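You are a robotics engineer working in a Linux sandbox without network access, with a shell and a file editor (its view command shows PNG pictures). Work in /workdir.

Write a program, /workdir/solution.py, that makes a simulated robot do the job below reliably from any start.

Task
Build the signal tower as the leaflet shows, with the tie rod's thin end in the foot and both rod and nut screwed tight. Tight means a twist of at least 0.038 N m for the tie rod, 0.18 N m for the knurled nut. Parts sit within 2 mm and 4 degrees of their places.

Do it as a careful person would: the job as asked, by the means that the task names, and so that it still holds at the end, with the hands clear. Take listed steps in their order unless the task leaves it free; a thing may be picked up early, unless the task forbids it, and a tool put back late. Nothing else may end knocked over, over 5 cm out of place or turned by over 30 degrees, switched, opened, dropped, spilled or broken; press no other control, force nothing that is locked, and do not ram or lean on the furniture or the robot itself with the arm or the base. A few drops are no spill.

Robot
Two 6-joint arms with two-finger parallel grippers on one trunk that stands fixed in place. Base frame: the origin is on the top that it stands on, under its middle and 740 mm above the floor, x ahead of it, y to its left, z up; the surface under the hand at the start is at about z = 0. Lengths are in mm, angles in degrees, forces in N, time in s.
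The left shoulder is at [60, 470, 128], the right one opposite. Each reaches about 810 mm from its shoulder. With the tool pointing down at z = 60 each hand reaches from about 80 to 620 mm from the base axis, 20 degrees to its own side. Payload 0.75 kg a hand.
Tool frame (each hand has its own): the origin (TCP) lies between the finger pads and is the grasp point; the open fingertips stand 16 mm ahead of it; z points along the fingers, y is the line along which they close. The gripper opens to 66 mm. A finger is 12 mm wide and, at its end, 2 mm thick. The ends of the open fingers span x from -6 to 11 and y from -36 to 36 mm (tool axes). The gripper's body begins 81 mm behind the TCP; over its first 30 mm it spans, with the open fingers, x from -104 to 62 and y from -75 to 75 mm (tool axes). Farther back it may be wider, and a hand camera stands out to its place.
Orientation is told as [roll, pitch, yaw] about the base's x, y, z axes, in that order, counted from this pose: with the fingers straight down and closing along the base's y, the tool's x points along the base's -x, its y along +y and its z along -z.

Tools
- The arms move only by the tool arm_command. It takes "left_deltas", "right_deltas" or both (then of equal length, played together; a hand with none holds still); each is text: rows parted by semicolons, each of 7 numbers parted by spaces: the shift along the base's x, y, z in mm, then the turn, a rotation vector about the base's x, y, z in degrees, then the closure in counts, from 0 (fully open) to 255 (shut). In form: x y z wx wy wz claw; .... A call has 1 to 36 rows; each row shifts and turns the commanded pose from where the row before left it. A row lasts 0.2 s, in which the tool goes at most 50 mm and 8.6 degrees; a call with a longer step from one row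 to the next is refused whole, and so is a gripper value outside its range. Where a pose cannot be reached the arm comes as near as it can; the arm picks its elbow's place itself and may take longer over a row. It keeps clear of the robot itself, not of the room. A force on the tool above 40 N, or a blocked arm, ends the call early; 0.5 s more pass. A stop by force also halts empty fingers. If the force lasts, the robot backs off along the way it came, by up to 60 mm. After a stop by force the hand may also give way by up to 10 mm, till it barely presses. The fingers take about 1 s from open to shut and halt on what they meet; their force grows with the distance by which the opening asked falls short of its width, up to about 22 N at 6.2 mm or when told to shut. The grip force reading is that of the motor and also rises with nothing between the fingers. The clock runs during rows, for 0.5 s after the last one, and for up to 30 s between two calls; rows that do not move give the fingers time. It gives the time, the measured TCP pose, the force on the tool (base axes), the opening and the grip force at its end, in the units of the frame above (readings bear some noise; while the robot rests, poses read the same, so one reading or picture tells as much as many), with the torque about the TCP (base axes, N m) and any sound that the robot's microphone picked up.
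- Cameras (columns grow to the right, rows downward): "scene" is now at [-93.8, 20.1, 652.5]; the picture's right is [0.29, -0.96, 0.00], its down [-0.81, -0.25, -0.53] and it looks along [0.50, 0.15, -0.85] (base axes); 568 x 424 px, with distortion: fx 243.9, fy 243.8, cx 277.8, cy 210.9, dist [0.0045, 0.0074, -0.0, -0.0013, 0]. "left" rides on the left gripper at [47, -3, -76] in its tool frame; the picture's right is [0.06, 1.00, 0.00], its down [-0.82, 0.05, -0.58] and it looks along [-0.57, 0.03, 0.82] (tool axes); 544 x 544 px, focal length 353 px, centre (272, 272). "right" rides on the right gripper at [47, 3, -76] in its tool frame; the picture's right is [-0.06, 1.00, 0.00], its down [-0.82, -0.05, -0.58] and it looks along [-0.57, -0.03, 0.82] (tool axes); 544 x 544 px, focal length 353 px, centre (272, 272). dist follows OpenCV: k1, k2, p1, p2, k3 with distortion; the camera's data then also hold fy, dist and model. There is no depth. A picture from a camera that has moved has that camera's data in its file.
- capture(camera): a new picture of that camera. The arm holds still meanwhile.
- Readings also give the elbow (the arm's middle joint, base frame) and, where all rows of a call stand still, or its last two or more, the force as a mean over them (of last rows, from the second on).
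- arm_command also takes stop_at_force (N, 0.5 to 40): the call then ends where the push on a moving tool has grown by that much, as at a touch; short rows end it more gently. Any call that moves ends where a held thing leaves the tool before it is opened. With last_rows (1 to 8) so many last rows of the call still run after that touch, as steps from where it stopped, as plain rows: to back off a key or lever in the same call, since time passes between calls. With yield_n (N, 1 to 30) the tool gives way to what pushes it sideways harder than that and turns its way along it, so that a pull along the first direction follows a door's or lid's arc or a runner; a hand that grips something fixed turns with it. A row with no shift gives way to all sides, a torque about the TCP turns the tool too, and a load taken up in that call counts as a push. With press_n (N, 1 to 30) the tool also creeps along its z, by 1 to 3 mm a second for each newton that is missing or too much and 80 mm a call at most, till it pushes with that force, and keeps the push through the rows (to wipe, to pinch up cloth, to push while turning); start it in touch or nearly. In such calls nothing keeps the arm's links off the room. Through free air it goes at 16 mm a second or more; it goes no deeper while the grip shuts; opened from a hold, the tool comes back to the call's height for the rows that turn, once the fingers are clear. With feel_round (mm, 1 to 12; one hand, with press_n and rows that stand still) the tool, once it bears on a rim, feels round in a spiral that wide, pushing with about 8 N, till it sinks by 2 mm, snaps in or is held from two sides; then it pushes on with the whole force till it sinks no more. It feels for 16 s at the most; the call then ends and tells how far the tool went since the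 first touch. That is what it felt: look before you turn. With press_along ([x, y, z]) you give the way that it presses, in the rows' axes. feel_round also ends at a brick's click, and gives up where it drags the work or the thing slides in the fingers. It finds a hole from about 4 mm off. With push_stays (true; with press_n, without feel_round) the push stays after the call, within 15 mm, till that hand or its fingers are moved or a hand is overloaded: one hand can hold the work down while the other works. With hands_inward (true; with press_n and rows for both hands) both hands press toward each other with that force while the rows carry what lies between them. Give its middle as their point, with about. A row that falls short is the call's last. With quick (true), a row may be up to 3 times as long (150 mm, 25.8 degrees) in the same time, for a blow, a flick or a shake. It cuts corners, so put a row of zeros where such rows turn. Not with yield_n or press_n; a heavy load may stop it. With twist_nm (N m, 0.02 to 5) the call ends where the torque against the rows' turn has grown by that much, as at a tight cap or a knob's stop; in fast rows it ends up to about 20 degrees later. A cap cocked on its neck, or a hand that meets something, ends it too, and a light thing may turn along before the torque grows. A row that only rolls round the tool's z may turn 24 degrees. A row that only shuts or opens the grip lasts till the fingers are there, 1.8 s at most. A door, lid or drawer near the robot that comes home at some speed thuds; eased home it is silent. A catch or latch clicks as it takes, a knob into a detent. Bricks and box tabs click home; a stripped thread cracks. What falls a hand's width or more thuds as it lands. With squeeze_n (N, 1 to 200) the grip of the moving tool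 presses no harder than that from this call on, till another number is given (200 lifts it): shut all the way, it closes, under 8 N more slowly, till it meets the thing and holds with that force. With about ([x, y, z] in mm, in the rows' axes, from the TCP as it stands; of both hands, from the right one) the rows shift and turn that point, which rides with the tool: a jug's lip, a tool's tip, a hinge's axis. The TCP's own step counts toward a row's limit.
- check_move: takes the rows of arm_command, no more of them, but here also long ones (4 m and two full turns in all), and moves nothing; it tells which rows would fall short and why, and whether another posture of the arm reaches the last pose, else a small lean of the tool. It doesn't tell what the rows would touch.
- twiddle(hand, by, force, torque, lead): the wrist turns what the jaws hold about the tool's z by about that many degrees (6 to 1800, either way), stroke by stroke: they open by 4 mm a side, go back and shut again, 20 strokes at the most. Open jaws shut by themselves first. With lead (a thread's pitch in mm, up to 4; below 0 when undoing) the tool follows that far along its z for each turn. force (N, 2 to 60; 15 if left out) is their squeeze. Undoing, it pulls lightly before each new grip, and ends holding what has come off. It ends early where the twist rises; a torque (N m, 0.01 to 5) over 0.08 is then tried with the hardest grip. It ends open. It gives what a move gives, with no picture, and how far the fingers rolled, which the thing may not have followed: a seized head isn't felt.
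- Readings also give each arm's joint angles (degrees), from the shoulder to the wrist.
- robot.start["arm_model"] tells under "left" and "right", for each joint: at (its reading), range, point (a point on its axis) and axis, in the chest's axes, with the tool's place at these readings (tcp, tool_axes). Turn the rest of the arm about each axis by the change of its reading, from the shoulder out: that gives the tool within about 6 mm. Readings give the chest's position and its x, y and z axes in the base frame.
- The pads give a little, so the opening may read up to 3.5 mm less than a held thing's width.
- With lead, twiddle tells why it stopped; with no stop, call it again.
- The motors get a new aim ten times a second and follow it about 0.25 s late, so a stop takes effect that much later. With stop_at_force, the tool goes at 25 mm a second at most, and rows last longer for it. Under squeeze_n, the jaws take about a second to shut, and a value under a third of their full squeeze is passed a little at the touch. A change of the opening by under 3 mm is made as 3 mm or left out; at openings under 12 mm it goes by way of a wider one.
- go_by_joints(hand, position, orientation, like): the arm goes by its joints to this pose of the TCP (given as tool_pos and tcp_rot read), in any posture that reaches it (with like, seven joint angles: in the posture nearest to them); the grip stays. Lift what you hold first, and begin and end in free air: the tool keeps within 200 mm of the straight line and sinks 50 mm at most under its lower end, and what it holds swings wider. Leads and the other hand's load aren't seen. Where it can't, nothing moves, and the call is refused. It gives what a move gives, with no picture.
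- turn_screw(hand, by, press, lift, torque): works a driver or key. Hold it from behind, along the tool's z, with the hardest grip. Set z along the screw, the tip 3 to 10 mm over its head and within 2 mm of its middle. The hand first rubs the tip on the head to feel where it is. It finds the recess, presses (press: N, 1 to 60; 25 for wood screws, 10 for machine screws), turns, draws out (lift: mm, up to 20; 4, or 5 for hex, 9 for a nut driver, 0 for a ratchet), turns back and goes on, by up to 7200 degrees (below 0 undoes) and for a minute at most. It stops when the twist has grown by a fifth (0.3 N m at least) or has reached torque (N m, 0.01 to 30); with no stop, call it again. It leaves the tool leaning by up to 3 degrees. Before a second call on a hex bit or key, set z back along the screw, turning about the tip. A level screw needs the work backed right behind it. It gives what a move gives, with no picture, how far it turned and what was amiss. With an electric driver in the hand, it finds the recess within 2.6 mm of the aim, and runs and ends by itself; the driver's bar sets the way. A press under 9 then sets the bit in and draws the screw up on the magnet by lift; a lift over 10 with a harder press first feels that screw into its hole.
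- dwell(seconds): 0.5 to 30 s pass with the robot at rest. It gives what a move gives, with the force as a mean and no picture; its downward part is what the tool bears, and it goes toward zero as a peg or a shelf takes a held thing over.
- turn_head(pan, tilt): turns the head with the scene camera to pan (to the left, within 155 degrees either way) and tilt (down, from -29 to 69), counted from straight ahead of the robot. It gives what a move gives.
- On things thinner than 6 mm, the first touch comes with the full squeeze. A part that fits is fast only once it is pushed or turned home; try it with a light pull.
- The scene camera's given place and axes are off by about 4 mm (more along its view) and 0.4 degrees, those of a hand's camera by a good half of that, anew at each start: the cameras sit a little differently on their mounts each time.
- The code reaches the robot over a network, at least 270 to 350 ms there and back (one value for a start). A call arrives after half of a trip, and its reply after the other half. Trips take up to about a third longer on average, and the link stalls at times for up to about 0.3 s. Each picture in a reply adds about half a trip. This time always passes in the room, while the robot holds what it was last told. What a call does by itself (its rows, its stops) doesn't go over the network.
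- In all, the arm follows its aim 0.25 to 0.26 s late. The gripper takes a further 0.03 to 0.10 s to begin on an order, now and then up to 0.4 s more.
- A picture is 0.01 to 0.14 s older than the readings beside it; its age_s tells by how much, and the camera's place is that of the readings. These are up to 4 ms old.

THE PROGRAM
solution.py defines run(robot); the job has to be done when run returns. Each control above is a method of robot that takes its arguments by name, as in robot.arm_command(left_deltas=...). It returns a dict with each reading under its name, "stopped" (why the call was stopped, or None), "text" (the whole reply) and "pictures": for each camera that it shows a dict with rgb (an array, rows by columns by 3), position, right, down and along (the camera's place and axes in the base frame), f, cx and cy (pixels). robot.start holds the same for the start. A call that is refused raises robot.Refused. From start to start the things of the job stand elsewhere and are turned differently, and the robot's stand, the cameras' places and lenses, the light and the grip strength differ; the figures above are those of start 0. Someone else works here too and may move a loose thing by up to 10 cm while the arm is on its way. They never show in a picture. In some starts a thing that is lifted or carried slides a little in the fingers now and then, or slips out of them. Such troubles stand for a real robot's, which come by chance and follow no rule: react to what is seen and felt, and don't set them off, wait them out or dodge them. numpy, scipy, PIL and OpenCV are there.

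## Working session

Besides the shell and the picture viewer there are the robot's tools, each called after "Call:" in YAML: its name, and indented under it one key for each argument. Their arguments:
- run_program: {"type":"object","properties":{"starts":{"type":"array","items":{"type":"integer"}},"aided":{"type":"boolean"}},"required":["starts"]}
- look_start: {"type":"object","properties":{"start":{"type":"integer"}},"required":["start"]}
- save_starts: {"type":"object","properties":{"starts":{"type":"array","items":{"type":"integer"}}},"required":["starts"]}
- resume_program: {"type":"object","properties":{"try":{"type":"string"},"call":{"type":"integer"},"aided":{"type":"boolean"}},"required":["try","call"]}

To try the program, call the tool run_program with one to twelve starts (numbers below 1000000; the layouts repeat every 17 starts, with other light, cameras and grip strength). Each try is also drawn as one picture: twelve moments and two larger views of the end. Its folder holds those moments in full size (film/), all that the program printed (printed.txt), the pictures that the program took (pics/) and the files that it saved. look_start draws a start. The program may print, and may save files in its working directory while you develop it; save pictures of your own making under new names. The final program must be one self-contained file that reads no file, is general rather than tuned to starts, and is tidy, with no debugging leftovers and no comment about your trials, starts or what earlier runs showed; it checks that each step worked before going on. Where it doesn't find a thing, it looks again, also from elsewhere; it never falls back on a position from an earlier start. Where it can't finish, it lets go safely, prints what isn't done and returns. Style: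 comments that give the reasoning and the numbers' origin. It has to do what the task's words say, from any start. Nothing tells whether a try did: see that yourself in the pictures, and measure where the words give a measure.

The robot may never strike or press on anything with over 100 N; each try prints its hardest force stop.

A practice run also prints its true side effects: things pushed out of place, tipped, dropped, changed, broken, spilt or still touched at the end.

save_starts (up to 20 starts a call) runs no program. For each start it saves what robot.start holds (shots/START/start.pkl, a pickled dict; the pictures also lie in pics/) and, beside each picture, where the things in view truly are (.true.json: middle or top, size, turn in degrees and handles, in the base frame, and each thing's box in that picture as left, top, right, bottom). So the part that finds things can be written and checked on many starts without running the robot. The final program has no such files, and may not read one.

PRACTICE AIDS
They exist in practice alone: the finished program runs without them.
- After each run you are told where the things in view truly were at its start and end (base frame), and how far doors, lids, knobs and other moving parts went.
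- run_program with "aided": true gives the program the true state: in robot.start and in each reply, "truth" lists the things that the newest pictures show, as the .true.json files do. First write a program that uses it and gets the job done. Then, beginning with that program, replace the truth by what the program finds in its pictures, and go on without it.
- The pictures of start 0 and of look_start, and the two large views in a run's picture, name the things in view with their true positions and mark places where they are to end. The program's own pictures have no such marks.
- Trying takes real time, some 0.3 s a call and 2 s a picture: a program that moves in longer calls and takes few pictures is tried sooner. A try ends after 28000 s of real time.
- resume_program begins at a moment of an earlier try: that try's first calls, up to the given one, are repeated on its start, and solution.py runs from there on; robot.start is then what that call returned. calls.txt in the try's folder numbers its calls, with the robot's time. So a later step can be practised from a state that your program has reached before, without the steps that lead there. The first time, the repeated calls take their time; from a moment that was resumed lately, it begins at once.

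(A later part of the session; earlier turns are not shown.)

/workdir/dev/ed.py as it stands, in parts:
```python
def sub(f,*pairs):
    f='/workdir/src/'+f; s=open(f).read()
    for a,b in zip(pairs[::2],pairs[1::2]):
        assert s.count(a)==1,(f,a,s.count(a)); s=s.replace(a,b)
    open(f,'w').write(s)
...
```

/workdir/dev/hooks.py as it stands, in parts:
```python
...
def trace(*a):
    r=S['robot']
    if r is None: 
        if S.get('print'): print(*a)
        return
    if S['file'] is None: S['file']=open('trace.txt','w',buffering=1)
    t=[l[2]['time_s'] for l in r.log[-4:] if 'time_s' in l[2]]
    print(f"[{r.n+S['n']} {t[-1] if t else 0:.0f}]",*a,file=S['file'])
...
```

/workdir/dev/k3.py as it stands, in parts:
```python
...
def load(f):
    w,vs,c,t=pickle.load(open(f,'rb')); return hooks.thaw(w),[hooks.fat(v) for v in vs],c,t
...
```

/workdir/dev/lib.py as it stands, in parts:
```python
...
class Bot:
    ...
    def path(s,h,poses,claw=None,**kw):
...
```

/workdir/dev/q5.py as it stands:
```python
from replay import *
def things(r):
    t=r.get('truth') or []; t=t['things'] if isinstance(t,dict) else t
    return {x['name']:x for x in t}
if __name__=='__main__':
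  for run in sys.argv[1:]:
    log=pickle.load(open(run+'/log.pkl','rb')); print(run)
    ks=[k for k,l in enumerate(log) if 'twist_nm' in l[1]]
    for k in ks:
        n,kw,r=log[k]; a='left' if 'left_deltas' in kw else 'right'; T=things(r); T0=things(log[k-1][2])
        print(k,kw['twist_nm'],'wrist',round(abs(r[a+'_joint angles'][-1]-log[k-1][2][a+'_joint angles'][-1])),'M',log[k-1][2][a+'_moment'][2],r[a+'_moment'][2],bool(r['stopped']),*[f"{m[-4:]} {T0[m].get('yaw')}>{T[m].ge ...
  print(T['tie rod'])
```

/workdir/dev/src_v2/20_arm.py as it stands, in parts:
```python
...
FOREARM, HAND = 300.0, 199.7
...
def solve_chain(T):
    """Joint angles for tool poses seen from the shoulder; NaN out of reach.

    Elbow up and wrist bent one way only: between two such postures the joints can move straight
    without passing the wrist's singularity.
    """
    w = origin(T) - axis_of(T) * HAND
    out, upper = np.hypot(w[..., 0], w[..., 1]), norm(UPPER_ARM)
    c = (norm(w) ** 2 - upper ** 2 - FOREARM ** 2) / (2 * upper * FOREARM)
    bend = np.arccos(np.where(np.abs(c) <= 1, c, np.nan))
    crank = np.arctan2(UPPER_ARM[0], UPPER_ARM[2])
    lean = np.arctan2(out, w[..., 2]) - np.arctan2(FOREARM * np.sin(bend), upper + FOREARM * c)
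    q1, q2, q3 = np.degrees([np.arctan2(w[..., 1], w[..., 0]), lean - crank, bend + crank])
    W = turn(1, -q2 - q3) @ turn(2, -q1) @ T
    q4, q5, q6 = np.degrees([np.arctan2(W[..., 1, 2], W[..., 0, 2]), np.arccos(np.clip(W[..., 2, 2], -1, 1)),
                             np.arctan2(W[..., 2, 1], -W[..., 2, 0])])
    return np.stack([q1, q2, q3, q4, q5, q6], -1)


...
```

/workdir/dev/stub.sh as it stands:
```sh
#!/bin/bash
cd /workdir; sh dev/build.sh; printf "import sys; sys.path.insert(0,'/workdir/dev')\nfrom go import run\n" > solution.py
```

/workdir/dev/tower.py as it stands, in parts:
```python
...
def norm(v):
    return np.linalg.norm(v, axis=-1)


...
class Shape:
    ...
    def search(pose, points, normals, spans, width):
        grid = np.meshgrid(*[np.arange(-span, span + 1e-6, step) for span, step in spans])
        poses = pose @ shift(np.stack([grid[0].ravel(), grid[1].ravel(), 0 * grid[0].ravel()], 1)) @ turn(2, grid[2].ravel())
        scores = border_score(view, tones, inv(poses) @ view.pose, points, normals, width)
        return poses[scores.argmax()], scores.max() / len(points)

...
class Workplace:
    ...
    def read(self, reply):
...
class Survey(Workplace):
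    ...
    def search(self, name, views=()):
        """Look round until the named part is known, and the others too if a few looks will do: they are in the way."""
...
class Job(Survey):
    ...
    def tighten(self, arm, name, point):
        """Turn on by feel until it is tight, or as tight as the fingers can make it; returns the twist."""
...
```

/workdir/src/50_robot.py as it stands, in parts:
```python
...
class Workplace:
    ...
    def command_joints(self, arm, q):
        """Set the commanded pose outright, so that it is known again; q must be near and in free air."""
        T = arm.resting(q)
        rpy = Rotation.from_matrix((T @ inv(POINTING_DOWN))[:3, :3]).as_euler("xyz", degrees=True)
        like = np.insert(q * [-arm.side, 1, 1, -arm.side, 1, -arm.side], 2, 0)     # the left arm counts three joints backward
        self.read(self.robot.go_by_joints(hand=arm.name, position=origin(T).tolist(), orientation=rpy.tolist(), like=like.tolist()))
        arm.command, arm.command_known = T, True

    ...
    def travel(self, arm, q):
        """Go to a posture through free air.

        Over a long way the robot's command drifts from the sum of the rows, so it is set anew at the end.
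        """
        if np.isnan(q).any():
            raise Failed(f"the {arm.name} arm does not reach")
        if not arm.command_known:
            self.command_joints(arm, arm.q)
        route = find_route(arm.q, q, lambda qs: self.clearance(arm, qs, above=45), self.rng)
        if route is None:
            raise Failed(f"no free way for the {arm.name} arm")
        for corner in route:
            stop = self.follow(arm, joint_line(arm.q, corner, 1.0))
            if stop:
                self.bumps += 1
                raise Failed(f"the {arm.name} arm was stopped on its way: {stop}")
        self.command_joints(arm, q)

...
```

Call:
run_program:
  starts: [106,107,108,109,110,111,112,113]
  aided: true

```text
start 106: the program ran to its end; ended at 1131 s after 680 calls; force stops 0; side effects: none; picture: runs/050_start106/film.png
truly, at the start (base frame, mm): buzzer middle [137.0, -294.0, 26.0], turned 81.0 degrees; white lamp tier middle [274.0, 14.0, 26.0], turned -7.0 degrees; blue lamp tier middle [215.0, -141.0, 26.0], turned 38.0 degrees; green lamp tier middle [57.0, 253.0, 22.0], turned -152.0 degrees; orange lamp tier middle [272.0, 242.0, 26.0], turned 159.0 degrees; red lamp tier middle [55.0, 133.0, 22.0], turned -98.0 degrees; tower cover middle [124.0, -198.0, 19.0], turned 15.0 degrees; tie rod middle [316.0, -208.0, 25.0], turned 0.0 degrees; knurled nut middle [201.0, -322.0, 17.0], turned 51.0 degrees; signal tower leaflet middle [475.0, -30.0, 133.0], turned -90.0 degrees; tower foot middle [165.0, -30.0, 36.0], turned -90.0 degrees; tower kit board middle [210.0, -30.0, 13.0], turned -90.0 degrees
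truly, at the end (base frame, mm): buzzer middle [166.0, -32.0, 74.0], turned 27.0 degrees; white lamp tier middle [166.0, -32.0, 100.0], turned -19.0 degrees; blue lamp tier middle [166.0, -31.0, 127.0], turned 15.0 degrees; green lamp tier middle [166.0, -31.0, 154.0], turned -90.0 degrees; orange lamp tier middle [166.0, -32.0, 181.0], turned 173.0 degrees; red lamp tier middle [166.0, -32.0, 208.0], turned -30.0 degrees; tower cover middle [165.0, -31.0, 228.0], turned -29.0 degrees; tie rod middle [166.0, -31.0, 150.0], turned -168.0 degrees; knurled nut middle [166.0, -31.0, 246.0], turned -60.0 degrees
Trying again: the part slipped out of the fingers.
END 9 {'rod': 0.052, 'nut': 0.254} 1130.6 cpu 75

start 107: the program ran to its end; ended at 1935 s after 992 calls; force stops 0; side effects: sg green on the floor; picture: runs/050_start107/film.png
truly, at the start (base frame, mm): buzzer middle [211.0, -193.0, 26.0], turned 89.0 degrees; white lamp tier middle [321.0, 170.0, 26.0], turned 10.0 degrees; blue lamp tier middle [436.0, 40.0, 26.0], turned 96.0 degrees; green lamp tier middle [176.0, 347.0, 26.0], turned 62.0 degrees; orange lamp tier middle [253.0, 286.0, 26.0], turned -93.0 degrees; red lamp tier middle [176.0, -38.0, 26.0], turned -94.0 degrees; tower cover middle [164.0, 190.0, 17.0], turned 166.0 degrees; tie rod middle [416.0, -108.0, 25.0], turned 0.0 degrees; knurled nut middle [468.0, -202.0, 13.0], turned -95.0 degrees; tower foot middle [265.0, 70.0, 36.0], turned -90.0 degrees; tower kit board middle [310.0, 70.0, 13.0], turned -90.0 degrees; signal tower leaflet middle [575.0, 70.0, 133.0], turned -90.0 degrees
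truly, at the end (base frame, mm): buzzer middle [265.0, 70.0, 74.0], turned 59.0 degrees; white lamp tier middle [265.0, 70.0, 101.0], turned 15.0 degrees; blue lamp tier middle [265.0, 70.0, 128.0], turned 116.0 degrees; orange lamp tier middle [248.0, 293.0, 26.0], turned -98.0 degrees; red lamp tier middle [176.0, -38.0, 26.0], turned -94.0 degrees; tower cover middle [164.0, 190.0, 17.0], turned 166.0 degrees; tie rod middle [265.0, 70.0, 150.0], turned -170.0 degrees; knurled nut middle [468.0, -202.0, 13.0], turned -95.0 degrees; tower foot middle [265.0, 70.0, 36.0], turned -90.0 degrees; tower kit board middle [310.0, 70.0, 13.0], turned -90.0 degrees
Trying again: the blue did not go down the rod.
Trying again: the part slipped out of the fingers.
Trying again: the green was not found.
Trying again: the green was not found.
Trying again: the green was not found.
Trying again: the green was not found.
Trying again: the green was not found.
GIVING UP the green was not found
END 4 {'rod': 0.085} 1934.5 cpu 170

start 108: the program ran to its end; ended at 1109 s after 631 calls; force stops 0; side effects: none; picture: runs/050_start108/film.png
truly, at the start (base frame, mm): buzzer middle [151.0, -256.0, 21.0], turned 173.0 degrees; white lamp tier middle [321.0, -101.0, 26.0], turned 69.0 degrees; blue lamp tier middle [372.0, 72.0, 26.0], turned 107.0 degrees; green lamp tier middle [149.0, 244.0, 21.0], turned 117.0 degrees; orange lamp tier middle [410.0, 362.0, 18.0], turned 89.0 degrees; red lamp tier middle [202.0, 143.0, 26.0], turned -54.0 degrees; tower cover middle [186.0, -147.0, 19.0], turned 35.0 degrees; tie rod middle [416.0, -158.0, 25.0], turned 0.0 degrees; knurled nut middle [302.0, -310.0, 10.0], turned -160.0 degrees; tower foot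 middle [265.0, 20.0, 36.0], turned -90.0 degrees; tower kit board middle [310.0, 20.0, 13.0], turned -90.0 degrees; signal tower leaflet middle [575.0, 23.0, 133.0], turned -89.0 degrees
truly, at the end (base frame, mm): buzzer middle [261.0, 19.0, 74.0], turned 122.0 degrees; white lamp tier middle [262.0, 19.0, 100.0], turned 68.0 degrees; blue lamp tier middle [262.0, 18.0, 127.0], turned 96.0 degrees; green lamp tier middle [262.0, 18.0, 154.0], turned -162.0 degrees; orange lamp tier middle [262.0, 19.0, 181.0], turned 57.0 degrees; red lamp tier middle [262.0, 19.0, 208.0], turned -101.0 degrees; tower cover middle [262.0, 19.0, 228.0], turned -17.0 degrees; tie rod middle [262.0, 19.0, 150.0], turned -175.0 degrees; knurled nut middle [262.0, 19.0, 246.0], turned -85.0 degrees
Trying again: the part slipped out of the fingers.
Trying again: the part slipped out of the fingers.
END 9 {'rod': 0.099, 'nut': 0.247} 1109.2 cpu 78

start 109: the program ran to its end; ended at 985 s after 546 calls; force stops 0; side effects: none; picture: runs/050_start109/film.png
truly, at the start (base frame, mm): buzzer middle [131.0, -288.0, 26.0], turned -103.0 degrees; white lamp tier middle [305.0, 132.0, 26.0], turned -18.0 degrees; blue lamp tier middle [338.0, 5.0, 26.0], turned 179.0 degrees; green lamp tier middle [133.0, 320.0, 26.0], turned 135.0 degrees; orange lamp tier middle [308.0, 377.0, 17.0], turned 165.0 degrees; red lamp tier middle [145.0, 229.0, 26.0], turned 64.0 degrees; tower cover middle [180.0, -161.0, 19.0], turned 165.0 degrees; tie rod middle [366.0, -158.0, 25.0], turned 0.0 degrees; knurled nut middle [331.0, -248.0, 17.0], turned 95.0 degrees; signal tower leaflet middle [529.0, 0.0, 133.0], turned -90.0 degrees; tower kit board middle [260.0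, 20.0, 13.0], turned -90.0 degrees; tower foot middle [215.0, 20.0, 36.0], turned -90.0 degrees
truly, at the end (base frame, mm): buzzer middle [215.0, 20.0, 74.0], turned -147.0 degrees; white lamp tier middle [215.0, 19.0, 100.0], turned -18.0 degrees; blue lamp tier middle [215.0, 19.0, 127.0], turned 166.0 degrees; green lamp tier middle [215.0, 20.0, 154.0], turned -149.0 degrees; orange lamp tier middle [215.0, 20.0, 181.0], turned -166.0 degrees; red lamp tier middle [215.0, 20.0, 208.0], turned 138.0 degrees; tower cover middle [215.0, 20.0, 228.0], turned 129.0 degrees; tie rod middle [215.0, 20.0, 150.0], turned -171.0 degrees; knurled nut middle [215.0, 20.0, 246.0], turned 94.0 degrees
Trying again: the part slipped out of the fingers.
Trying again: the nut did not go down the rod.
END 9 {'rod': 0.106, 'nut': 0.246} 985.3 cpu 68

start 110: the program ran to its end; ended at 1111 s after 590 calls; force stops 0; side effects: none; picture: runs/050_start110/film.png
truly, at the start (base frame, mm): buzzer middle [245.0, -339.0, 26.0], turned 90.0 degrees; white lamp tier middle [400.0, 57.0, 26.0], turned -14.0 degrees; blue lamp tier middle [374.0, -56.0, 26.0], turned 50.0 degrees; green lamp tier middle [179.0, 135.0, 26.0], turned 101.0 degrees; orange lamp tier middle [316.0, 238.0, 26.0], turned 77.0 degrees; red lamp tier middle [197.0, 304.0, 22.0], turned 24.0 degrees; tower cover middle [72.0, -209.0, 10.0], turned -49.0 degrees; tie rod middle [416.0, -208.0, 25.0], turned 0.0 degrees; knurled nut middle [313.0, -328.0, 17.0], turned 97.0 degrees; tower foot middle [265.0, -30.0, 36.0], turned -90.0 degrees; tower kit board middle [310.0, -30.0, 13.0], turned -90.0 degrees; signal tower leaflet middle [575.0, -30.0, 133.0], turned -90.0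 degrees
truly, at the end (base frame, mm): buzzer middle [267.0, -32.0, 74.0], turned 56.0 degrees; white lamp tier middle [267.0, -33.0, 100.0], turned -35.0 degrees; blue lamp tier middle [267.0, -33.0, 127.0], turned 58.0 degrees; green lamp tier middle [266.0, -33.0, 154.0], turned 125.0 degrees; orange lamp tier middle [266.0, -32.0, 181.0], turned 97.0 degrees; red lamp tier middle [267.0, -32.0, 208.0], turned -131.0 degrees; tower cover middle [267.0, -32.0, 228.0], turned -162.0 degrees; tie rod middle [267.0, -33.0, 150.0], turned -168.0 degrees; knurled nut middle [267.0, -33.0, 246.0], turned 111.0 degrees
Trying again: the part slipped out of the fingers.
Trying again: the part slipped out of the fingers.
END 9 {'rod': 0.1, 'nut': 0.245} 1111.2 cpu 81

start 111: the program ran to its end; ended at 1083 s after 606 calls; force stops 0; side effects: none; picture: runs/050_start111/film.png
truly, at the start (base frame, mm): buzzer middle [146.0, -269.0, 26.0], turned 78.0 degrees; white lamp tier middle [274.0, 0.0, 26.0], turned -140.0 degrees; blue lamp tier middle [299.0, 94.0, 26.0], turned 52.0 degrees; green lamp tier middle [107.0, 308.0, 26.0], turned 74.0 degrees; orange lamp tier middle [301.0, 337.0, 26.0], turned 76.0 degrees; red lamp tier middle [93.0, 143.0, 26.0], turned 68.0 degrees; tower cover middle [98.0, -88.0, 19.0], turned 35.0 degrees; tie rod middle [316.0, -158.0, 25.0], turned 0.0 degrees; knurled nut middle [255.0, -261.0, 17.0], turned -27.0 degrees; signal tower leaflet middle [475.0, 38.0, 133.0], turned -91.0 degrees; tower kit board middle [210.0, 20.0, 13.0], turned -90.0 degrees; tower foot middle [165.0, 20.0, 36.0], turned -90.0 degrees
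truly, at the end (base frame, mm): buzzer middle [165.0, 20.0, 74.0], turned 47.0 degrees; white lamp tier middle [165.0, 20.0, 100.0], turned -130.0 degrees; blue lamp tier middle [165.0, 20.0, 127.0], turned 31.0 degrees; green lamp tier middle [164.0, 20.0, 154.0], turned 154.0 degrees; orange lamp tier middle [164.0, 20.0, 181.0], turned 90.0 degrees; red lamp tier middle [164.0, 21.0, 208.0], turned 107.0 degrees; tower cover middle [164.0, 21.0, 228.0], turned -51.0 degrees; tie rod middle [165.0, 20.0, 150.0], turned -170.0 degrees; knurled nut middle [165.0, 20.0, 246.0], turned -74.0 degrees
Trying again: the part slipped out of the fingers.
Trying again: the part slipped out of the fingers.
END 9 {'rod': 0.081, 'nut': 0.25} 1082.4 cpu 81

start 112: the program ran to its end; ended at 1849 s after 937 calls; force stops 0; side effects: sg blue on the floor; picture: runs/050_start112/film.png
truly, at the start (base frame, mm): buzzer middle [55.0, -220.0, 22.0], turned 26.0 degrees; white lamp tier middle [324.0, 30.0, 26.0], turned -46.0 degrees; blue lamp tier middle [264.0, -75.0, 26.0], turned 101.0 degrees; green lamp tier middle [53.0, 136.0, 21.0], turned -146.0 degrees; orange lamp tier middle [289.0, 333.0, 26.0], turned -77.0 degrees; red lamp tier middle [15.0, 227.0, 17.0], turned -113.0 degrees; tower cover middle [75.0, -103.0, 19.0], turned -23.0 degrees; tie rod middle [316.0, -158.0, 25.0], turned 0.0 degrees; knurled nut middle [234.0, -331.0, 8.0], turned 75.0 degrees; tower kit board middle [210.0, 20.0, 13.0], turned -90.0 degrees; signal tower leaflet middle [473.0, -31.0, 133.0], turned -90.0 degrees; tower foot middle [165.0, 20.0, 36.0], turned -90.0 degrees
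truly, at the end (base frame, mm): buzzer middle [165.0, 20.0, 74.0], turned -35.0 degrees; white lamp tier middle [166.0, 20.0, 101.0], turned -51.0 degrees; green lamp tier middle [53.0, 136.0, 21.0], turned -146.0 degrees; orange lamp tier middle [289.0, 333.0, 26.0], turned -77.0 degrees; red lamp tier middle [15.0, 227.0, 17.0], turned -113.0 degrees; tower cover middle [75.0, -103.0, 19.0], turned -23.0 degrees; tie rod middle [165.0, 20.0, 150.0], turned -165.0 degrees; knurled nut middle [234.0, -331.0, 8.0], turned 75.0 degrees
Trying again: the part slipped out of the fingers.
Trying again: the blue was not found.
Trying again: the blue was not found.
Trying again: the blue was not found.
Trying again: the blue was not found.
Trying again: the blue was not found.
GIVING UP the blue was not found
END 3 {'rod': 0.088} 1848.7 cpu 159

start 113: the program ran to its end; ended at 1152 s after 645 calls; force stops 0; side effects: none; picture: runs/050_start113/film.png
truly, at the start (base frame, mm): buzzer middle [189.0, -280.0, 26.0], turned -32.0 degrees; white lamp tier middle [325.0, 188.0, 26.0], turned -174.0 degrees; blue lamp tier middle [362.0, -169.0, 26.0], turned 76.0 degrees; green lamp tier middle [198.0, 194.0, 26.0], turned -47.0 degrees; orange lamp tier middle [288.0, 307.0, 21.0], turned 12.0 degrees; red lamp tier middle [241.0, 100.0, 26.0], turned -113.0 degrees; tower cover middle [161.0, 94.0, 16.0], turned -111.0 degrees; tie rod middle [416.0, -208.0, 25.0], turned 0.0 degrees; knurled nut middle [268.0, -338.0, 17.0], turned -119.0 degrees; tower foot middle [265.0, -30.0, 36.0], turned -90.0 degrees; tower kit board middle [310.0, -30.0, 13.0], turned -90.0 degrees; signal tower leaflet middle [567.0, -30.0, 133.0], turned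 -90.0 degrees
truly, at the end (base frame, mm): buzzer middle [265.0, -30.0, 74.0], turned 92.0 degrees; white lamp tier middle [265.0, -30.0, 100.0], turned -145.0 degrees; blue lamp tier middle [265.0, -30.0, 127.0], turned 104.0 degrees; green lamp tier middle [265.0, -30.0, 154.0], turned 12.0 degrees; orange lamp tier middle [265.0, -30.0, 181.0], turned -128.0 degrees; red lamp tier middle [265.0, -30.0, 208.0], turned -80.0 degrees; tower cover middle [265.0, -30.0, 228.0], turned -40.0 degrees; tie rod middle [265.0, -30.0, 150.0], turned -166.0 degrees; knurled nut middle [265.0, -30.0, 246.0], turned 91.0 degrees
Trying again: cannot convert float NaN to integer.
Trying again: the part slipped out of the fingers.
Trying again: the part slipped out of the fingers.
END 9 {'rod': 0.073, 'nut': 0.268} 1152.3 cpu 92
```

```bash
cd /workdir; grep -n -B25 -A6 "NaN" runs/050_start113/trace.txt | cut -c1-220 | head -80; echo ------; grep -n -B22 -A3 "did not go down" runs/050_start107/trace.txt | cut -c1-200 | head -60; echo -----;  grep -n -B22 -A3 "did not go down" runs/050_start109/trace.txt | cut -c1-200 | head -60
```

```text
1-[6 8] Traceback (most recent call last):
2-  File "/workdir/dev/tower.py", line 1011, in find_route
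3-    if free(start, goal):
4-       ~~~~^^^^^^^^^^^^^
5-  File "/workdir/dev/tower.py", line 1003, in free
6-    qs = joint_line(a, b)
7-  File "/workdir/dev/tower.py", line 990, in joint_line
8-    return np.linspace(a, b, int(np.abs((b - a) * JOINT_SWEEP).max() / step) + 2)
9-                             ~~~^^^^^^^^^^^^^^^^^^^^^^^^^^^^^^^^^^^^^^^^^^^^
10:ValueError: cannot convert float NaN to integer
11-
12-[29 41] tower 0.89 [-1.  -1.8 -0.1] [0.1 0. ]
13-[70 103] found red [-68.9 130.   25.1] 0
14-[70 103] found orange [-22.6 336.9  22.2] 16
15-[70 103] found green [-112.4  224.2   25. ] 0
16-[70 103] found blue [  51.9 -139.5   25. ] 0
------
103-[274 520] tower 0.68 [-0.4 -0.   0.2] [-0.  -0.3]
104-[274 520] rod top [0.  1.2 0. ]
105-[275 522] lower 253 [-0.8 -0.2 -1.5] [1.9, 7.2, 1.5] None
106-[276 523] lower 246 [ 0.1 -0.8  2.2] [0.9, 6.5, 0.7] None
107-[276 523]    settle [-0.   0.8 -5.2]
108-[277 524]    settle [-1.3  0.3  0.6]
109-[278 526]    settle [-1.4  0.4  0.8]
110-[279 527]    settle [ 1.3 -0.2  3.9]
111-[280 528]    settle [-0.5 -0.1 -0.2]
112-[280 528]    settle [-0.5 -0.1 -6.2]
113-[281 530]    settle [-0.9  0.4 -3.6]
114-[282 531]    settle [1.4 0.1 4.1]
115-[283 532]    settle [ 1.1  0.9 -0.1]
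116-[285 535] lower 233 [0.8 0.2 7.1] [0.8, 5.8, 3.0] None
117-[286 536] Traceback (most recent call last):
118-  File "/workdir/dev/tower.py", line 1825, in mount
119-    self.thread(arm, name, heading)
120-    ~~~~~~~~~~~^^^^^^^^^^^^^^^^^^^^
121-  File "/workdir/dev/faults.py", line 35, in thread2
122-    thread(w,arm,name,heading)
123-    ~~~~~~^^^^^^^^^^^^^^^^^^^^
124-  File "/workdir/dev/tower.py", line 1794, in thread
125:    raise Failed(f"the {name} did not go down the rod")
126:tower.Failed: the blue did not go down the rod
127-
128-[292 543] held 0.79 [ 0.1 -0.  -0.  -0.  -0.1 -0. ]
129-[292 543] tower 0.65 [0.2 0.1 0.5] [-0.  -0.3]
-----
213-[427 786] tower 0.62 [ 0.1  0.5 -0.6] [ 0.1 -0. ]
214-[427 786] rod top [-0.3 -0.4  0. ]
215-[428 788] lower 253 [-1.  -0.4 -1.4] [1.5, 6.2, 0.4] None
216-[429 789] lower 246 [ 1.5 -1.   1.4] [1.5, 5.5, 2.2] None
217-[429 789]    settle [-1.5  1.  -1.4]
218-[430 790]    settle [-0.6  0.3  3.6]
219-[431 792]    settle [ 0.7 -0.7  1.1]
220-[432 793]    settle [-1.1 -0.3 -1.6]
221-[433 794]    settle [ 0.3 -0.4 -0.2]
222-[433 794]    settle [ 0.3 -0.4 -6.2]
223-[434 795]    settle [ 0.6  0.6 -2.7]
224-[435 797]    settle [ 0.2 -0.2  2.9]
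225-[436 798]    settle [0.1 0.1 3. ]
226-[438 800] lower 236 [-0.5 -0.3  6. ] [2.3, 5.7, 1.8] None
227-[439 802] Traceback (most recent call last):
228-  File "/workdir/dev/tower.py", line 1825, in mount
229-    self.thread(arm, name, heading)
230-    ~~~~~~~~~~~^^^^^^^^^^^^^^^^^^^^
231-  File "/workdir/dev/faults.py", line 35, in thread2
232-    thread(w,arm,name,heading)
233-    ~~~~~~^^^^^^^^^^^^^^^^^^^^
234-  File "/workdir/dev/tower.py", line 1794, in thread
235:    raise Failed(f"the {name} did not go down the rod")
236:tower.Failed: the nut did not go down the rod
237-
238-[445 808] held 0.59 [-0.7 -0.  -0.1 -0.1  3.3  0. ]
239-[445 808] tower 0.62 [ 0.3 -0.2 -0.3] [0. 0.]
```

```bash
cd /workdir; grep -n -B8 -A8 "Slipped" runs/050_start110/trace.txt | cut -c1-200 | head -80; grep -n -A6 "FAULT" runs/050_start107/trace.txt runs/050_start112/trace.txt | cut -c1-200; sed -n 1,60p dev/audit.py
```

```text
60-[213 408] Traceback (most recent call last):
61-  File "/workdir/dev/faults.py", line 13, in drop
62-    load=arm.load; arm.load=None; w.grip(arm,min(66,2*load.shape.radius+20)); w.read(w.robot.dwell(seconds=1)); arm.load=load; w.grip(arm,0); print('fault: did not drop')
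63-                                                                                                                               ~~~~~~^^^^^^^
64-  File "/workdir/dev/tower.py", line 1211, in grip
65-    self.send(arm, [arm.resting(arm.q)], claw_for(gap))
66-    ~~~~~~~~~^^^^^^^^^^^^^^^^^^^^^^^^^^^^^^^^^^^^^^^^^^
67-  File "/workdir/dev/tower.py", line 1128, in send
68:    raise Slipped("the part slipped out of the fingers")
69:tower.Slipped: the part slipped out of the fingers
70-
71-[219 418] found blue [ 64.1 -25.8  27.7] 3
72-[219 418] found nut [   2.4 -298.3   16. ] 1
73-[219 418] found buzzer [  -1.5 -190.9   25.3] 1
74-[219 418] found white [90.1 86.  27.5] 0
75-[224 436] found cover [-238.1 -178.8    8.9] 1
76-[229 445] found orange [  5.1 266.9  27.2] 0
77-[229 445] found green [-131.3  164.7   26.2] 2
--
250-[465 885] take nut [1.3 0.3 0.7] 24.7 [ 19.8  24.7 105.5  14.2  87.4  19.4]
251-[467 889] Traceback (most recent call last):
252-  File "/workdir/dev/tower.py", line 1170, in travel
253-    stop = self.follow(arm, joint_line(arm.q, corner, 1.0))
254-  File "/workdir/dev/tower.py", line 1155, in follow
255-    return self.send(arm, arm.nominal_base @ chain(np.array(aims))[2], **options)
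256-           ~~~~~~~~~^^^^^^^^^^^^^^^^^^^^^^^^^^^^^^^^^^^^^^^^^^^^^^^^^^^^^^^^^^^^^
257-  File "/workdir/dev/tower.py", line 1128, in send
258:    raise Slipped("the part slipped out of the fingers")
259:tower.Slipped: the part slipped out of the fingers
260-
261-[477 905] found nut [  29.4 -237.5   20.4] 92
262-[482 915] confirm nut 0.63 [-0.1 -0.9  1.2] True
263-[482 915] found nut [  29.2 -238.4   21.6] 91
264-[484 921]    settle [-1.  -0.1 -1.6]
265-[485 922]    settle [-0.2 -0.1 -0. ]
266-[486 924] take nut [-0.1 -0.1 -0. ] 24.4 [ 47.2  39.3  84.8 -17.7 101.9 163.3]
267-[493 937] held 0.67 [ 0.1  0.1  1.2 -0.   2.8  0. ]
runs/050_start107/trace.txt:152:[320 599] #### FAULT ['carry', 'green', 0.5]
runs/050_start107/trace.txt-153-[325 609] Traceback (most recent call last):
runs/050_start107/trace.txt-154-  File "/workdir/dev/faults.py", line 13, in drop
runs/050_start107/trace.txt-155-    load=arm.load; arm.load=None; w.grip(arm,min(66,2*load.shape.radius+20)); w.read(w.robot.dwell(seconds=1)); arm.load=load; w.grip(arm,0); print('fault: did not drop
runs/050_start107/trace.txt-156-                                                                                                                               ~~~~~~^^^^^^^
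runs/050_start107/trace.txt-157-  File "/workdir/dev/tower.py", line 1211, in grip
runs/050_start107/trace.txt-158-    self.send(arm, [arm.resting(arm.q)], claw_for(gap))
--
runs/050_start112/trace.txt:94:[262 503] #### FAULT ['carry', 'blue', 0.6]
runs/050_start112/trace.txt-95-[267 512] Traceback (most recent call last):
runs/050_start112/trace.txt-96-  File "/workdir/dev/faults.py", line 13, in drop
runs/050_start112/trace.txt-97-    load=arm.load; arm.load=None; w.grip(arm,min(66,2*load.shape.radius+20)); w.read(w.robot.dwell(seconds=1)); arm.load=load; w.grip(arm,0); print('fault: did not drop'
runs/050_start112/trace.txt-98-                                                                                                                               ~~~~~~^^^^^^^
runs/050_start112/trace.txt-99-  File "/workdir/dev/tower.py", line 1211, in grip
runs/050_start112/trace.txt-100-    self.send(arm, [arm.resting(arm.q)], claw_for(gap))
from q5 import *
import glob,re
ZS={'buzzer':74,'white':100,'blue':127,'green':154,'orange':181,'red':208,'cover':228,'rod':150,'nut':246}
def short(m): return next((k for k in ('buzzer','white','blue','green','orange','cover','rod','nut','foot','red') if k in m.split() ),None)
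for run in sorted(sum((glob.glob('runs/'+a+'*') for a in sys.argv[1:]),[])):
    try: log=pickle.load(open(run+'/log.pkl','rb'))
    except Exception: print(run,'no log'); continue
    tot={'rod':0,'nut':0}; last={}; grip=0; moves=[]; pos={}
    for k,(n,kw,r) in enumerate(log):
        if 'left_tool_pos' not in r: continue
        grip=max(grip,r['left_gripper_force'],r['right_gripper_force']); T={short(m):x for m,x in things(r).items()}
        for m,x in T.items():
            if m is None: continue
            c=np.array(x['centre'])
            if m in pos and norm(c-pos[m])>6 and c[2]<45 and pos[m][2]<45 and min(norm(c-r[a+'_tool_pos']) for a in ('left','right'))>45: moves.append((k,m,round(norm(c-pos[m]))))
            pos[m]=c
        for m,base,z in (('rod','foot',140),('nut','rod',240)):
            if m in T and base in T and z<T[m]['centre'][2]<z+18 and T[m]['tilt']<3 and norm(np.array(T[m]['centre'][:2])-T[base]['centre'][:2])<3:
                y=T[m]['yaw']-T[base]['yaw']
                if m in last: d=(last[m]-y+30)%360-30; tot[m]+=d
                last[m]=y
    tr=open(run+'/trace.txt').read()
    print(run[5:],'grip',round(grip),{k:round(v) for k,v in tot.items()},'moved',moves[:4],'foot',T['foot']['yaw'] if 'foot' in T else None,[ (a,b,int(np.mean(np.array(c.split(),int)[-(8 if a else 4):])),len(c.split())) for a,b,c in re.findall(r'tighten( slip| drop)? \w+ (\S+) \[([^\]]*)\]',tr)])
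```

```bash
cd /workdir; head -14 runs/050_start113/calls.txt | cut -c1-260; cd dev; python3 - <<'E'
import pickle,numpy as np
log=pickle.load(open('../runs/050_start113/log.pkl','rb'))
for k,(n,kw,r) in enumerate(log[:12]):
    print(k,n,{a:(v if a!='left_deltas' and a!='right_deltas' else len(v.split(';'))) for a,v in kw.items()})
    for a in ('left','right'):
        if a+'_tool_pos' in r: print('    ',a,r[a+'_tool_pos'],r[a+'_tcp_rot'],r[a+'_joint angles'],r.get('stopped'))
E
```

```text
1 1.4 s go_by_joints
2 3.4 s arm_command
3 4.4 s go_by_joints
4 5.8 s turn_head
5 6.1 s capture
6 7.8 s go_by_joints
7 9.5 s turn_head
8 9.8 s capture
9 11.3 s go_by_joints
10 14.1 s arm_command
11 15.1 s go_by_joints
12 16.3 s dwell
13 16.6 s capture
14 20.6 s arm_command
0 start {}
     left [288.5, 25.5, 261.7] [1.6, 0.8, -0.4] [62.8, 45.1, 0.0, 11.7, 0.0, 124.9, 62.3] None
     right [358.7, -291.9, 229.4] [-0.5, 0.8, -0.2] [30.8, -1.6, 0.0, 91.7, 0.0, 90.9, 30.9] None
1 go_by_joints {'hand': 'right', 'position': [359.1610515502058, -291.62588492272346, 237.22986423439988], 'orientation': [0.20596311177595206, -0.37474130371363046, -0.19738221221629554], 'like': [30.814906240171705, -1.6182914435102425, 0.0, 91.71171252668283, -0.016333237046105103, 90.84982702653183, 31.011307686080563]}
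     left [288.1, 26.5, 263.2] [1.6, 0.8, -0.4] [62.8, 44.7, 0.0, 12.3, 0.0, 124.8, 62.3] None
     right [358.4, -291.8, 229.4] [-0.5, 0.9, -0.1] [30.8, -1.6, 0.0, 91.7, 0.1, 91.0, 30.9] None
2 arm_command {'right_deltas': 6}
     left [288.1, 26.5, 263.3] [1.6, 0.8, -0.4] [62.8, 44.7, 0.0, 12.3, 0.0, 124.8, 62.3] None
     right [353.9, -444.7, 237.7] [10.5, -16.8, -27.8] [4.9, -24.9, 0.0, 114.8, 0.0, 70.5, 31.1] None
3 go_by_joints {'hand': 'right', 'position': [355.557610234532, -444.14205968566483, 243.48323199572778], 'orientation': [11.199647744822615, -17.905943055275085, -27.781234400118564], 'like': [5.0, -25.0, 0.0, 115.0, 0.0, 70.0, 31.011307686080563]}
     left [288.1, 26.4, 263.3] [1.5, 0.8, -0.4] [62.8, 44.7, 0.0, 12.2, 0.0, 124.8, 62.3] None
     right [353.8, -444.5, 237.6] [10.6, -16.8, -27.8] [5.0, -25.0, 0.0, 114.9, 0.1, 70.3, 31.2] None
4 turn_head {'pan': 0, 'tilt': 62}
     left [288.1, 26.4, 263.4] [1.5, 0.8, -0.4] [62.8, 44.7, 0.0, 12.2, 0.0, 124.8, 62.3] None
     right [353.8, -444.5, 237.7] [10.6, -16.8, -27.8] [5.0, -25.0, 0.0, 114.9, 0.1, 70.3, 31.2] None
5 capture {'camera': 'scene'}
6 go_by_joints {'hand': 'left', 'position': [286.6492651908844, 29.219744160574805, 277.54190464248404], 'orientation': [-0.16056328830545463, -0.0688803879467396, -0.41067910364819143], 'like': [62.78235430466299, 44.41823802126903, 0.0, 12.8037625604592, 0.01614466799609592, 124.47790326701461, 62.38082342669339]}
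     left [287.4, 27.5, 265.7] [1.5, 0.7, -0.4] [62.8, 44.5, 0.0, 12.2, 0.0, 125.0, 62.3] None
     right [353.8, -444.5, 237.7] [10.6, -16.8, -27.8] [5.0, -25.0, 0.0, 114.9, 0.0, 70.3, 31.2] None
7 turn_head {'pan': 0, 'tilt': 62}
     left [287.5, 27.5, 265.9] [1.4, 0.7, -0.4] [62.8, 44.5, 0.0, 12.1, 0.0, 125.0, 62.3] None
     right [353.8, -444.5, 237.7] [10.6, -16.9, -27.8] [5.0, -25.0, 0.0, 114.9, 0.0, 70.3, 31.2] None
8 capture {'camera': 'scene'}
9 go_by_joints {'hand': 'left', 'position': [286.0295586011357, 30.36349661007756, 279.9659699037669], 'orientation': [-0.25580236546484014, -0.1660353086409228, -0.40753865601291983], 'like': [62.80257674357096, 43.90518435637882, 0.0, 13.257891558279448, -0.034344700228657404, 124.40187923986716, 62.37500657193836]}
     left [287.9, 27.9, 266.1] [1.5, 0.6, -0.3] [62.8, 44.5, 0.0, 12.0, -0.2, 125.1, 62.3] None
     right [353.8, -444.4, 237.7] [10.6, -16.9, -27.8] [5.0, -25.0, 0.0, 114.9, 0.0, 70.3, 31.2] None
10 arm_command {'left_deltas': 9}
     left [396.0, 195.9, 203.2] [17.8, 27.7, 46.3] [29.8, 31.9, 0.0, 54.3, 23.7, 117.3, 78.2] None
     right [353.9, -444.4, 237.7] [10.6, -16.9, -27.8] [5.0, -25.0, 0.0, 114.8, 0.0, 70.3, 31.2] None
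11 go_by_joints {'hand': 'left', 'position': [394.792242300969, 195.17705452026456, 213.25132764739413], 'orientation': [16.470160397050414, 27.67460487615411, 45.58981546888442], 'like': [29.835396318784007, 32.32756127612308, 0.0, 54.05659836952381, 23.705764722072104, 117.73307372548214, 78.4147822063749]}
     left [395.7, 196.0, 203.5] [17.9, 27.8, 46.3] [29.8, 31.9, 0.0, 54.2, 23.8, 117.4, 78.2] None
     right [353.9, -444.4, 237.8] [10.6, -16.9, -27.8] [5.0, -25.0, 0.0, 114.8, 0.0, 70.3, 31.2] None
```

```bash
cd /workdir/dev; python3 - <<'E'
import pickle,glob,re,numpy as np
S={}
for f in glob.glob('../shots/*/start.pkl'):
    r=pickle.load(open(f,'rb')); S[int(f.split('/')[-2])]=r
for f in glob.glob('../runs/*/log.pkl'):
    n=int(re.search(r'start(\d+)',f)[1])
    if n in S: continue
    try: r=pickle.load(open(f,'rb'))[0][2]
    except Exception as e: continue
    if r['time_s']==0: S[n]={k:v for k,v in r.items() if k!='pictures'}
print(len(S))
for a in ('left','right'):
    Q=np.array([S[n][a+'_joint angles'] for n in sorted(S)]); P=np.array([S[n][a+'_tool_pos']+S[n][a+'_tcp_rot'] for n in sorted(S)])
    print(a,Q.min(0),Q.max(0)); print(P.min(0),P.max(0))
    for k in np.argsort(Q[:,3])[:8]: print('   ',sorted(S)[k],sorted(S)[k]%17,Q[k],P[k])
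C=np.array([S[n]['chest position'] for n in S]); print(C.min(0),C.max(0))
E
```

```text
108
left [-0.4 -3.9  0.  10.7 -0.2 85.4 -0.4] [ 64.1  49.7   0.   99.5   0.2 124.9  63.6]
[ 2.813e+02 -5.000e-01  2.017e+02 -1.000e-01  5.000e-01 -6.000e-01] [397.2 471.8 292.2   1.6   1.3   0. ]
    27 10 [ 56.3  49.7   0.   10.7   0.  120.9  55.8] [350.8  34.5 225.7   1.    0.7  -0.4]
    113 11 [ 62.8  45.1   0.   11.7   0.  124.9  62.3] [288.5  25.5 261.7   1.6   0.8  -0.4]
    29 12 [6.410e+01 4.770e+01 0.000e+00 1.450e+01 1.000e-01 1.191e+02 6.360e+01] [288.   -0.5 225.9   1.2   0.6  -0.5]
    99 14 [6.40e+01 4.54e+01 0.00e+00 1.90e+01 1.00e-01 1.17e+02 6.36e+01] [288.3   1.3 226.1   1.2   0.6  -0.4]
    80 12 [6.400e+01 4.460e+01 0.000e+00 2.050e+01 1.000e-01 1.162e+02 6.350e+01] [287.7   1.8 226.3   1.2   0.6  -0.5]
    71 3 [ 63.9  44.    0.   21.7   0.  115.6  63.5] [288.5   2.8 226.1   1.2   0.6  -0.4]
    87 2 [ 64.   43.4   0.   22.8   0.  115.1  63.5] [287.6   3.1 226.4   1.2   0.5  -0.5]
    104 2 [ 64.   43.3   0.   23.    0.  115.   63.5] [287.6   3.2 226.5   1.1   0.5  -0.5]
right [  3.6 -22.2   0.   42.5  -0.2  90.3   3.5] [ 61.8  27.8   0.  105.4   0.2 115.9  61.3]
[ 2.585e+02 -4.546e+02  2.266e+02 -1.100e+00  6.000e-01 -2.000e-01] [401.5 -55.  359.6   0.    1.1   0.5]
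    22 5 [6.18e+01 2.78e+01 0.00e+00 4.25e+01 1.00e-01 1.11e+02 6.13e+01] [281.7 -55.  267.   -1.1   0.7   0.5]
    98 13 [ 53.3  25.3   0.   49.3   0.2 106.7  52.7] [338.6 -95.8 254.   -0.9   0.8   0.5]
    90 5 [5.410e+01 2.760e+01 0.000e+00 5.070e+01 1.000e-01 1.029e+02 5.370e+01] [342.  -79.9 226.9  -0.9   0.8   0.4]
    39 5 [5.360e+01 2.530e+01 0.000e+00 5.450e+01 1.000e-01 1.014e+02 5.320e+01] [340.  -89.2 227.   -0.9   0.8   0.4]
    30 13 [ 52.2  19.7   0.   55.7   0.  105.9  51.8] [ 3.312e+02 -1.201e+02  2.666e+02 -1.000e+00  8.000e-01  3.000e-01]
    5 5 [ 53.6  24.6   0.   55.7   0.  101.   53. ] [339.2 -91.6 227.2  -1.    0.7   0.5]
    311 5 [5.340e+01 2.400e+01 0.000e+00 5.670e+01 1.000e-01 1.007e+02 5.290e+01] [338.4 -94.2 226.8  -1.    0.8   0.4]
    107 5 [5.230e+01 1.960e+01 0.000e+00 5.670e+01 1.000e-01 1.049e+02 5.190e+01] [ 331.7 -118.7  262.    -0.9    0.8    0.4]
[ -0.2  -0.2 127.7] [  0.2   0.3 128.3]
```

```bash
cd /workdir; python3 - <<'E'
import sys; sys.path.insert(0,'dev')
from ed import sub
print(open('dev/ed.py').read())
E
grep -h "^END" runs/*/printed.txt | grep "nut" | sed 's/.*{//; s/}.*//' | sort | awk '{print}' | tr '\n' ';' | cut -c1-2500; echo; grep -h "took a twist" runs/*/printed.txt | sort | uniq -c; cd dev; python3 audit.py 050 | cut -c1-220
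```

```text
def sub(f,*pairs):
    f='/workdir/src/'+f; s=open(f).read()
    for a,b in zip(pairs[::2],pairs[1::2]):
        assert s.count(a)==1,(f,a,s.count(a)); s=s.replace(a,b)
    open(f,'w').write(s)
def block(f,start,end,new):
    f='/workdir/src/'+f; s=open(f).read(); assert s.count(start)==1,(f,start); i=s.index(start); j=s.index(end,i) if end else len(s)
    open(f,'w').write(s[:i]+new+s[j:])

'rod': 0.052, 'nut': 0.254;'rod': 0.07, 'nut': 0.252;'rod': 0.072, 'nut': 0.259;'rod': 0.073, 'nut': 0.268;'rod': 0.081, 'nut': 0.229;'rod': 0.081, 'nut': 0.25;'rod': 0.098, 'nut': 0.265;'rod': 0.099, 'nut': 0.244;'rod': 0.099, 'nut': 0.247;'rod': 0.1, 'nut': 0.243;'rod': 0.1, 'nut': 0.245;'rod': 0.102, 'nut': 0.242;'rod': 0.106, 'nut': 0.246;'rod': np.float64(0.038), 'nut': np.float64(0.245);'rod': np.float64(0.04), 'nut': np.float64(0.241);'rod': np.float64(0.043), 'nut': np.float64(0.268);'rod': np.float64(0.045), 'nut': np.float64(0.242);'rod': np.float64(0.045), 'nut': np.float64(0.257);'rod': np.float64(0.046), 'nut': np.float64(0.236);'rod': np.float64(0.05), 'nut': np.float64(0.222);'rod': np.float64(0.06), 'nut': np.float64(0.252);'rod': np.float64(0.061), 'nut': np.float64(0.253);'rod': np.float64(0.069), 'nut': np.float64(0.224);'rod': np.float64(0.071), 'nut': np.float64(0.242);'rod': np.float64(0.085), 'nut': np.float64(0.243);'rod': np.float64(0.1), 'nut': np.float64(0.244);'rod': np.float64(0.105), 'nut': np.float64(0.246);'rod': np.float64(0.106), 'nut': np.float64(0.243);'rod': np.float64(0.113), 'nut': np.float64(0.243);

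      1 The nut took a twist of 0.224 N m.
      1 The nut took a twist of 0.244 N m.
      1 The nut took a twist of 0.245 N m.
      1 The nut took a twist of 0.246 N m.
      1 The nut took a twist of 0.250 N m.
      1 The nut took a twist of 0.257 N m.
      1 The nut took a twist of 0.263 N m.
      1 The nut took a twist of 0.271 N m.
      1 The rod took a twist of 0.049 N m.
      2 The rod took a twist of 0.060 N m.
      1 The rod took a twist of 0.070 N m.
      2 The rod took a twist of 0.083 N m.
      1 The rod took a twist of 0.084 N m.
      1 The rod took a twist of 0.094 N m.
```

```bash
cd /workdir; python3 - <<'E'
import sys; sys.path.insert(0,'dev')
from ed import sub
sub('20_arm.py',
'''    c = (norm(w) ** 2 - upper ** 2 - FOREARM ** 2) / (2 * upper * FOREARM)
    bend = np.arccos(np.where(np.abs(c) <= 1, c, np.nan))
''',
'''    c = (norm(w) ** 2 - upper ** 2 - FOREARM ** 2) / (2 * upper * FOREARM)
    c = np.where(np.abs(c) < 1.02, np.clip(c, -1, 1), np.nan)      # a stretched arm may read up to 3 mm too long
    bend = np.arccos(c)
''')
sub('50_robot.py',
'''        if not arm.command_known:
            self.command_joints(arm, arm.q)
''',
'''        if not arm.command_known:
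            # Rows would leave it to chance which way a stretched elbow bends, so it is bent a little here.
            self.command_joints(arm, arm.q + max(18 - arm.q[2], 0) * np.array([0, -0.5, 1, 0, -0.5, 0]))
''')
E
sh dev/stub.sh; python3 dev/audit.py 050 04[0-5] 2>&1 | cut -c1-230
```

```text
runs/040_start103 no log
runs/040_start207 no log
runs/040_start311 no log
runs/040_start415 no log
runs/040_start519 no log
runs/040_start623 no log
runs/040_start727 no log
runs/040_start831 no log
041_start311 grip 23 {'rod': 2160, 'nut': 2192} moved [] foot -91.0 [(' slip', '0.055', 42, 49), (' slip', '0.053', 44, 49), (' drop', '0.051', 197, 22)]
041_start53 grip 27 {'rod': 2160, 'nut': 2200} moved [] foot None [(' slip', '0.046', 46, 49), ('', '0.04', 55, 33), ('', '0.035', 251, 21)]
041_start55 grip 30 {'rod': 2175, 'nut': 2204} moved [(396, 'cover', 27), (397, 'cover', 45)] foot None [('', '0.054', 90, 37), ('', '0.048', 253, 23)]
041_start57 grip 27 {'rod': 2161, 'nut': 2251} moved [(429, 'red', 6)] foot None [(' slip', '0.051', 35, 49), (' slip', '0.052', 47, 49), ('', '0.054', 241, 30)]
041_start63 grip 25 {'rod': 2160, 'nut': 2203} moved [] foot None [(' slip', '0.052', 51, 49), (' slip', '0.051', 39, 49), ('', '0.051', 257, 23)]
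041_start65 grip 26 {'rod': 2160, 'nut': 2194} moved [(296, 'buzzer', 67), (297, 'buzzer', 7)] foot None [(' slip', '0.039', 62, 49), (' slip', '0.039', 45, 49), (' drop', '0.038', 174, 24)]
041_start727 grip 34 {'rod': 2160, 'nut': 2207} moved [(275, 'green', 62), (276, 'green', 79)] foot -91.0 [('', '0.066', 104, 9), ('', '0.063', 246, 24)]
041_start831 grip 34 {'rod': 2175, 'nut': 2492} moved [] foot None [('', '0.038', 82, 16), (' slip', '0.039', 31, 49), ('', '0.037', 243, 34)]
Traceback (most recent call last):
  File "/workdir/dev/audit.py", line 22, in <module>
    tr=open(run+'/trace.txt').read()
       ~~~~^^^^^^^^^^^^^^^^^^
FileNotFoundError: [Errno 2] No such file or directory: 'runs/042_start29/trace.txt'
```

```bash
cd /workdir; cat > dev/p1.py <<'E'
import pickle,glob,re,numpy as np,os
rows={}
for run in sorted(glob.glob('runs/*')):
    if not (os.path.exists(run+'/log.pkl') and os.path.exists(run+'/trace.txt')): continue
    try: log=pickle.load(open(run+'/log.pkl','rb'))
    except Exception: continue
    n=int(re.search(r'start(\d+)',run)[1])
    g=[(r[a+'_gripper_force'],r[a+'_finger_gap']) for _,_,r in log if 'left_tool_pos' in r for a in ('left','right') if 4<r[a+'_finger_gap']<9 and r[a+'_gripper_force']>10]
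    tr=open(run+'/trace.txt').read()
    pl=[np.array(c.split(),int) for a,b,c in re.findall(r'tighten( slip| drop)? rod (\S+) \[([^\]]*)\]',tr)]
    if g and pl:
        v=np.concatenate([p[3:] for p in pl]); rows.setdefault(n,[]).append((np.median([x[0] for x in g]),np.median([x[1] for x in g]),v.mean(),len(v),len(pl)))
R=[(np.mean([x[0] for x in v]),np.mean([x[1] for x in v]),np.average([x[2] for x in v],weights=[x[3] for x in v]),sum(x[3] for x in v),n) for n,v in rows.items()]
for r in sorted(R): print('%.1f gap %.1f twist %.0f n %d start %d'%r)
E
python3 dev/p1.py; grep -l twiddle runs/*/calls.txt
```

```text
20.0 gap 7.0 twist 41 n 136 start 43
20.0 gap 7.1 twist 38 n 57 start 34
21.0 gap 7.0 twist 47 n 57 start 49
22.0 gap 7.0 twist 42 n 92 start 311
24.0 gap 7.0 twist 41 n 92 start 63
25.0 gap 7.0 twist 49 n 92 start 65
26.0 gap 6.9 twist 55 n 76 start 53
26.0 gap 7.0 twist 37 n 92 start 57
26.0 gap 7.0 twist 85 n 7 start 111
29.0 gap 7.0 twist 47 n 92 start 106
29.1 gap 6.8 twist 59 n 34 start 55
31.0 gap 6.9 twist 81 n 8 start 85
31.0 gap 7.0 twist 71 n 14 start 80
31.9 gap 6.8 twist 92 n 6 start 38
32.0 gap 6.7 twist 119 n 3 start 84
32.0 gap 6.9 twist 77 n 11 start 47
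32.9 gap 6.8 twist 58 n 11 start 36
32.9 gap 6.8 twist 87 n 6 start 107
32.9 gap 7.0 twist 87 n 7 start 112
33.0 gap 6.9 twist 60 n 41 start 37
33.0 gap 6.7 twist 104 n 3 start 39
33.0 gap 6.7 twist 106 n 4 start 50
33.0 gap 6.8 twist 65 n 19 start 79
33.0 gap 6.8 twist 80 n 13 start 831
33.0 gap 6.8 twist 110 n 3 start 78
33.0 gap 6.8 twist 112 n 4 start 58
33.0 gap 6.9 twist 70 n 20 start 52
33.0 gap 6.9 twist 70 n 26 start 44
33.0 gap 6.9 twist 89 n 6 start 110
33.0 gap 6.9 twist 97 n 3 start 82
33.0 gap 6.9 twist 106 n 4 start 109
33.0 gap 7.0 twist 57 n 24 start 81
33.0 gap 7.0 twist 67 n 11 start 45
33.0 gap 7.0 twist 70 n 14 start 113
33.0 gap 7.0 twist 90 n 6 start 727
33.0 gap 7.0 twist 95 n 5 start 108
33.1 gap 6.7 twist 49 n 11 start 40
runs/014_start0/calls.txt
runs/016_start0/calls.txt
runs/017_start0/calls.txt
```

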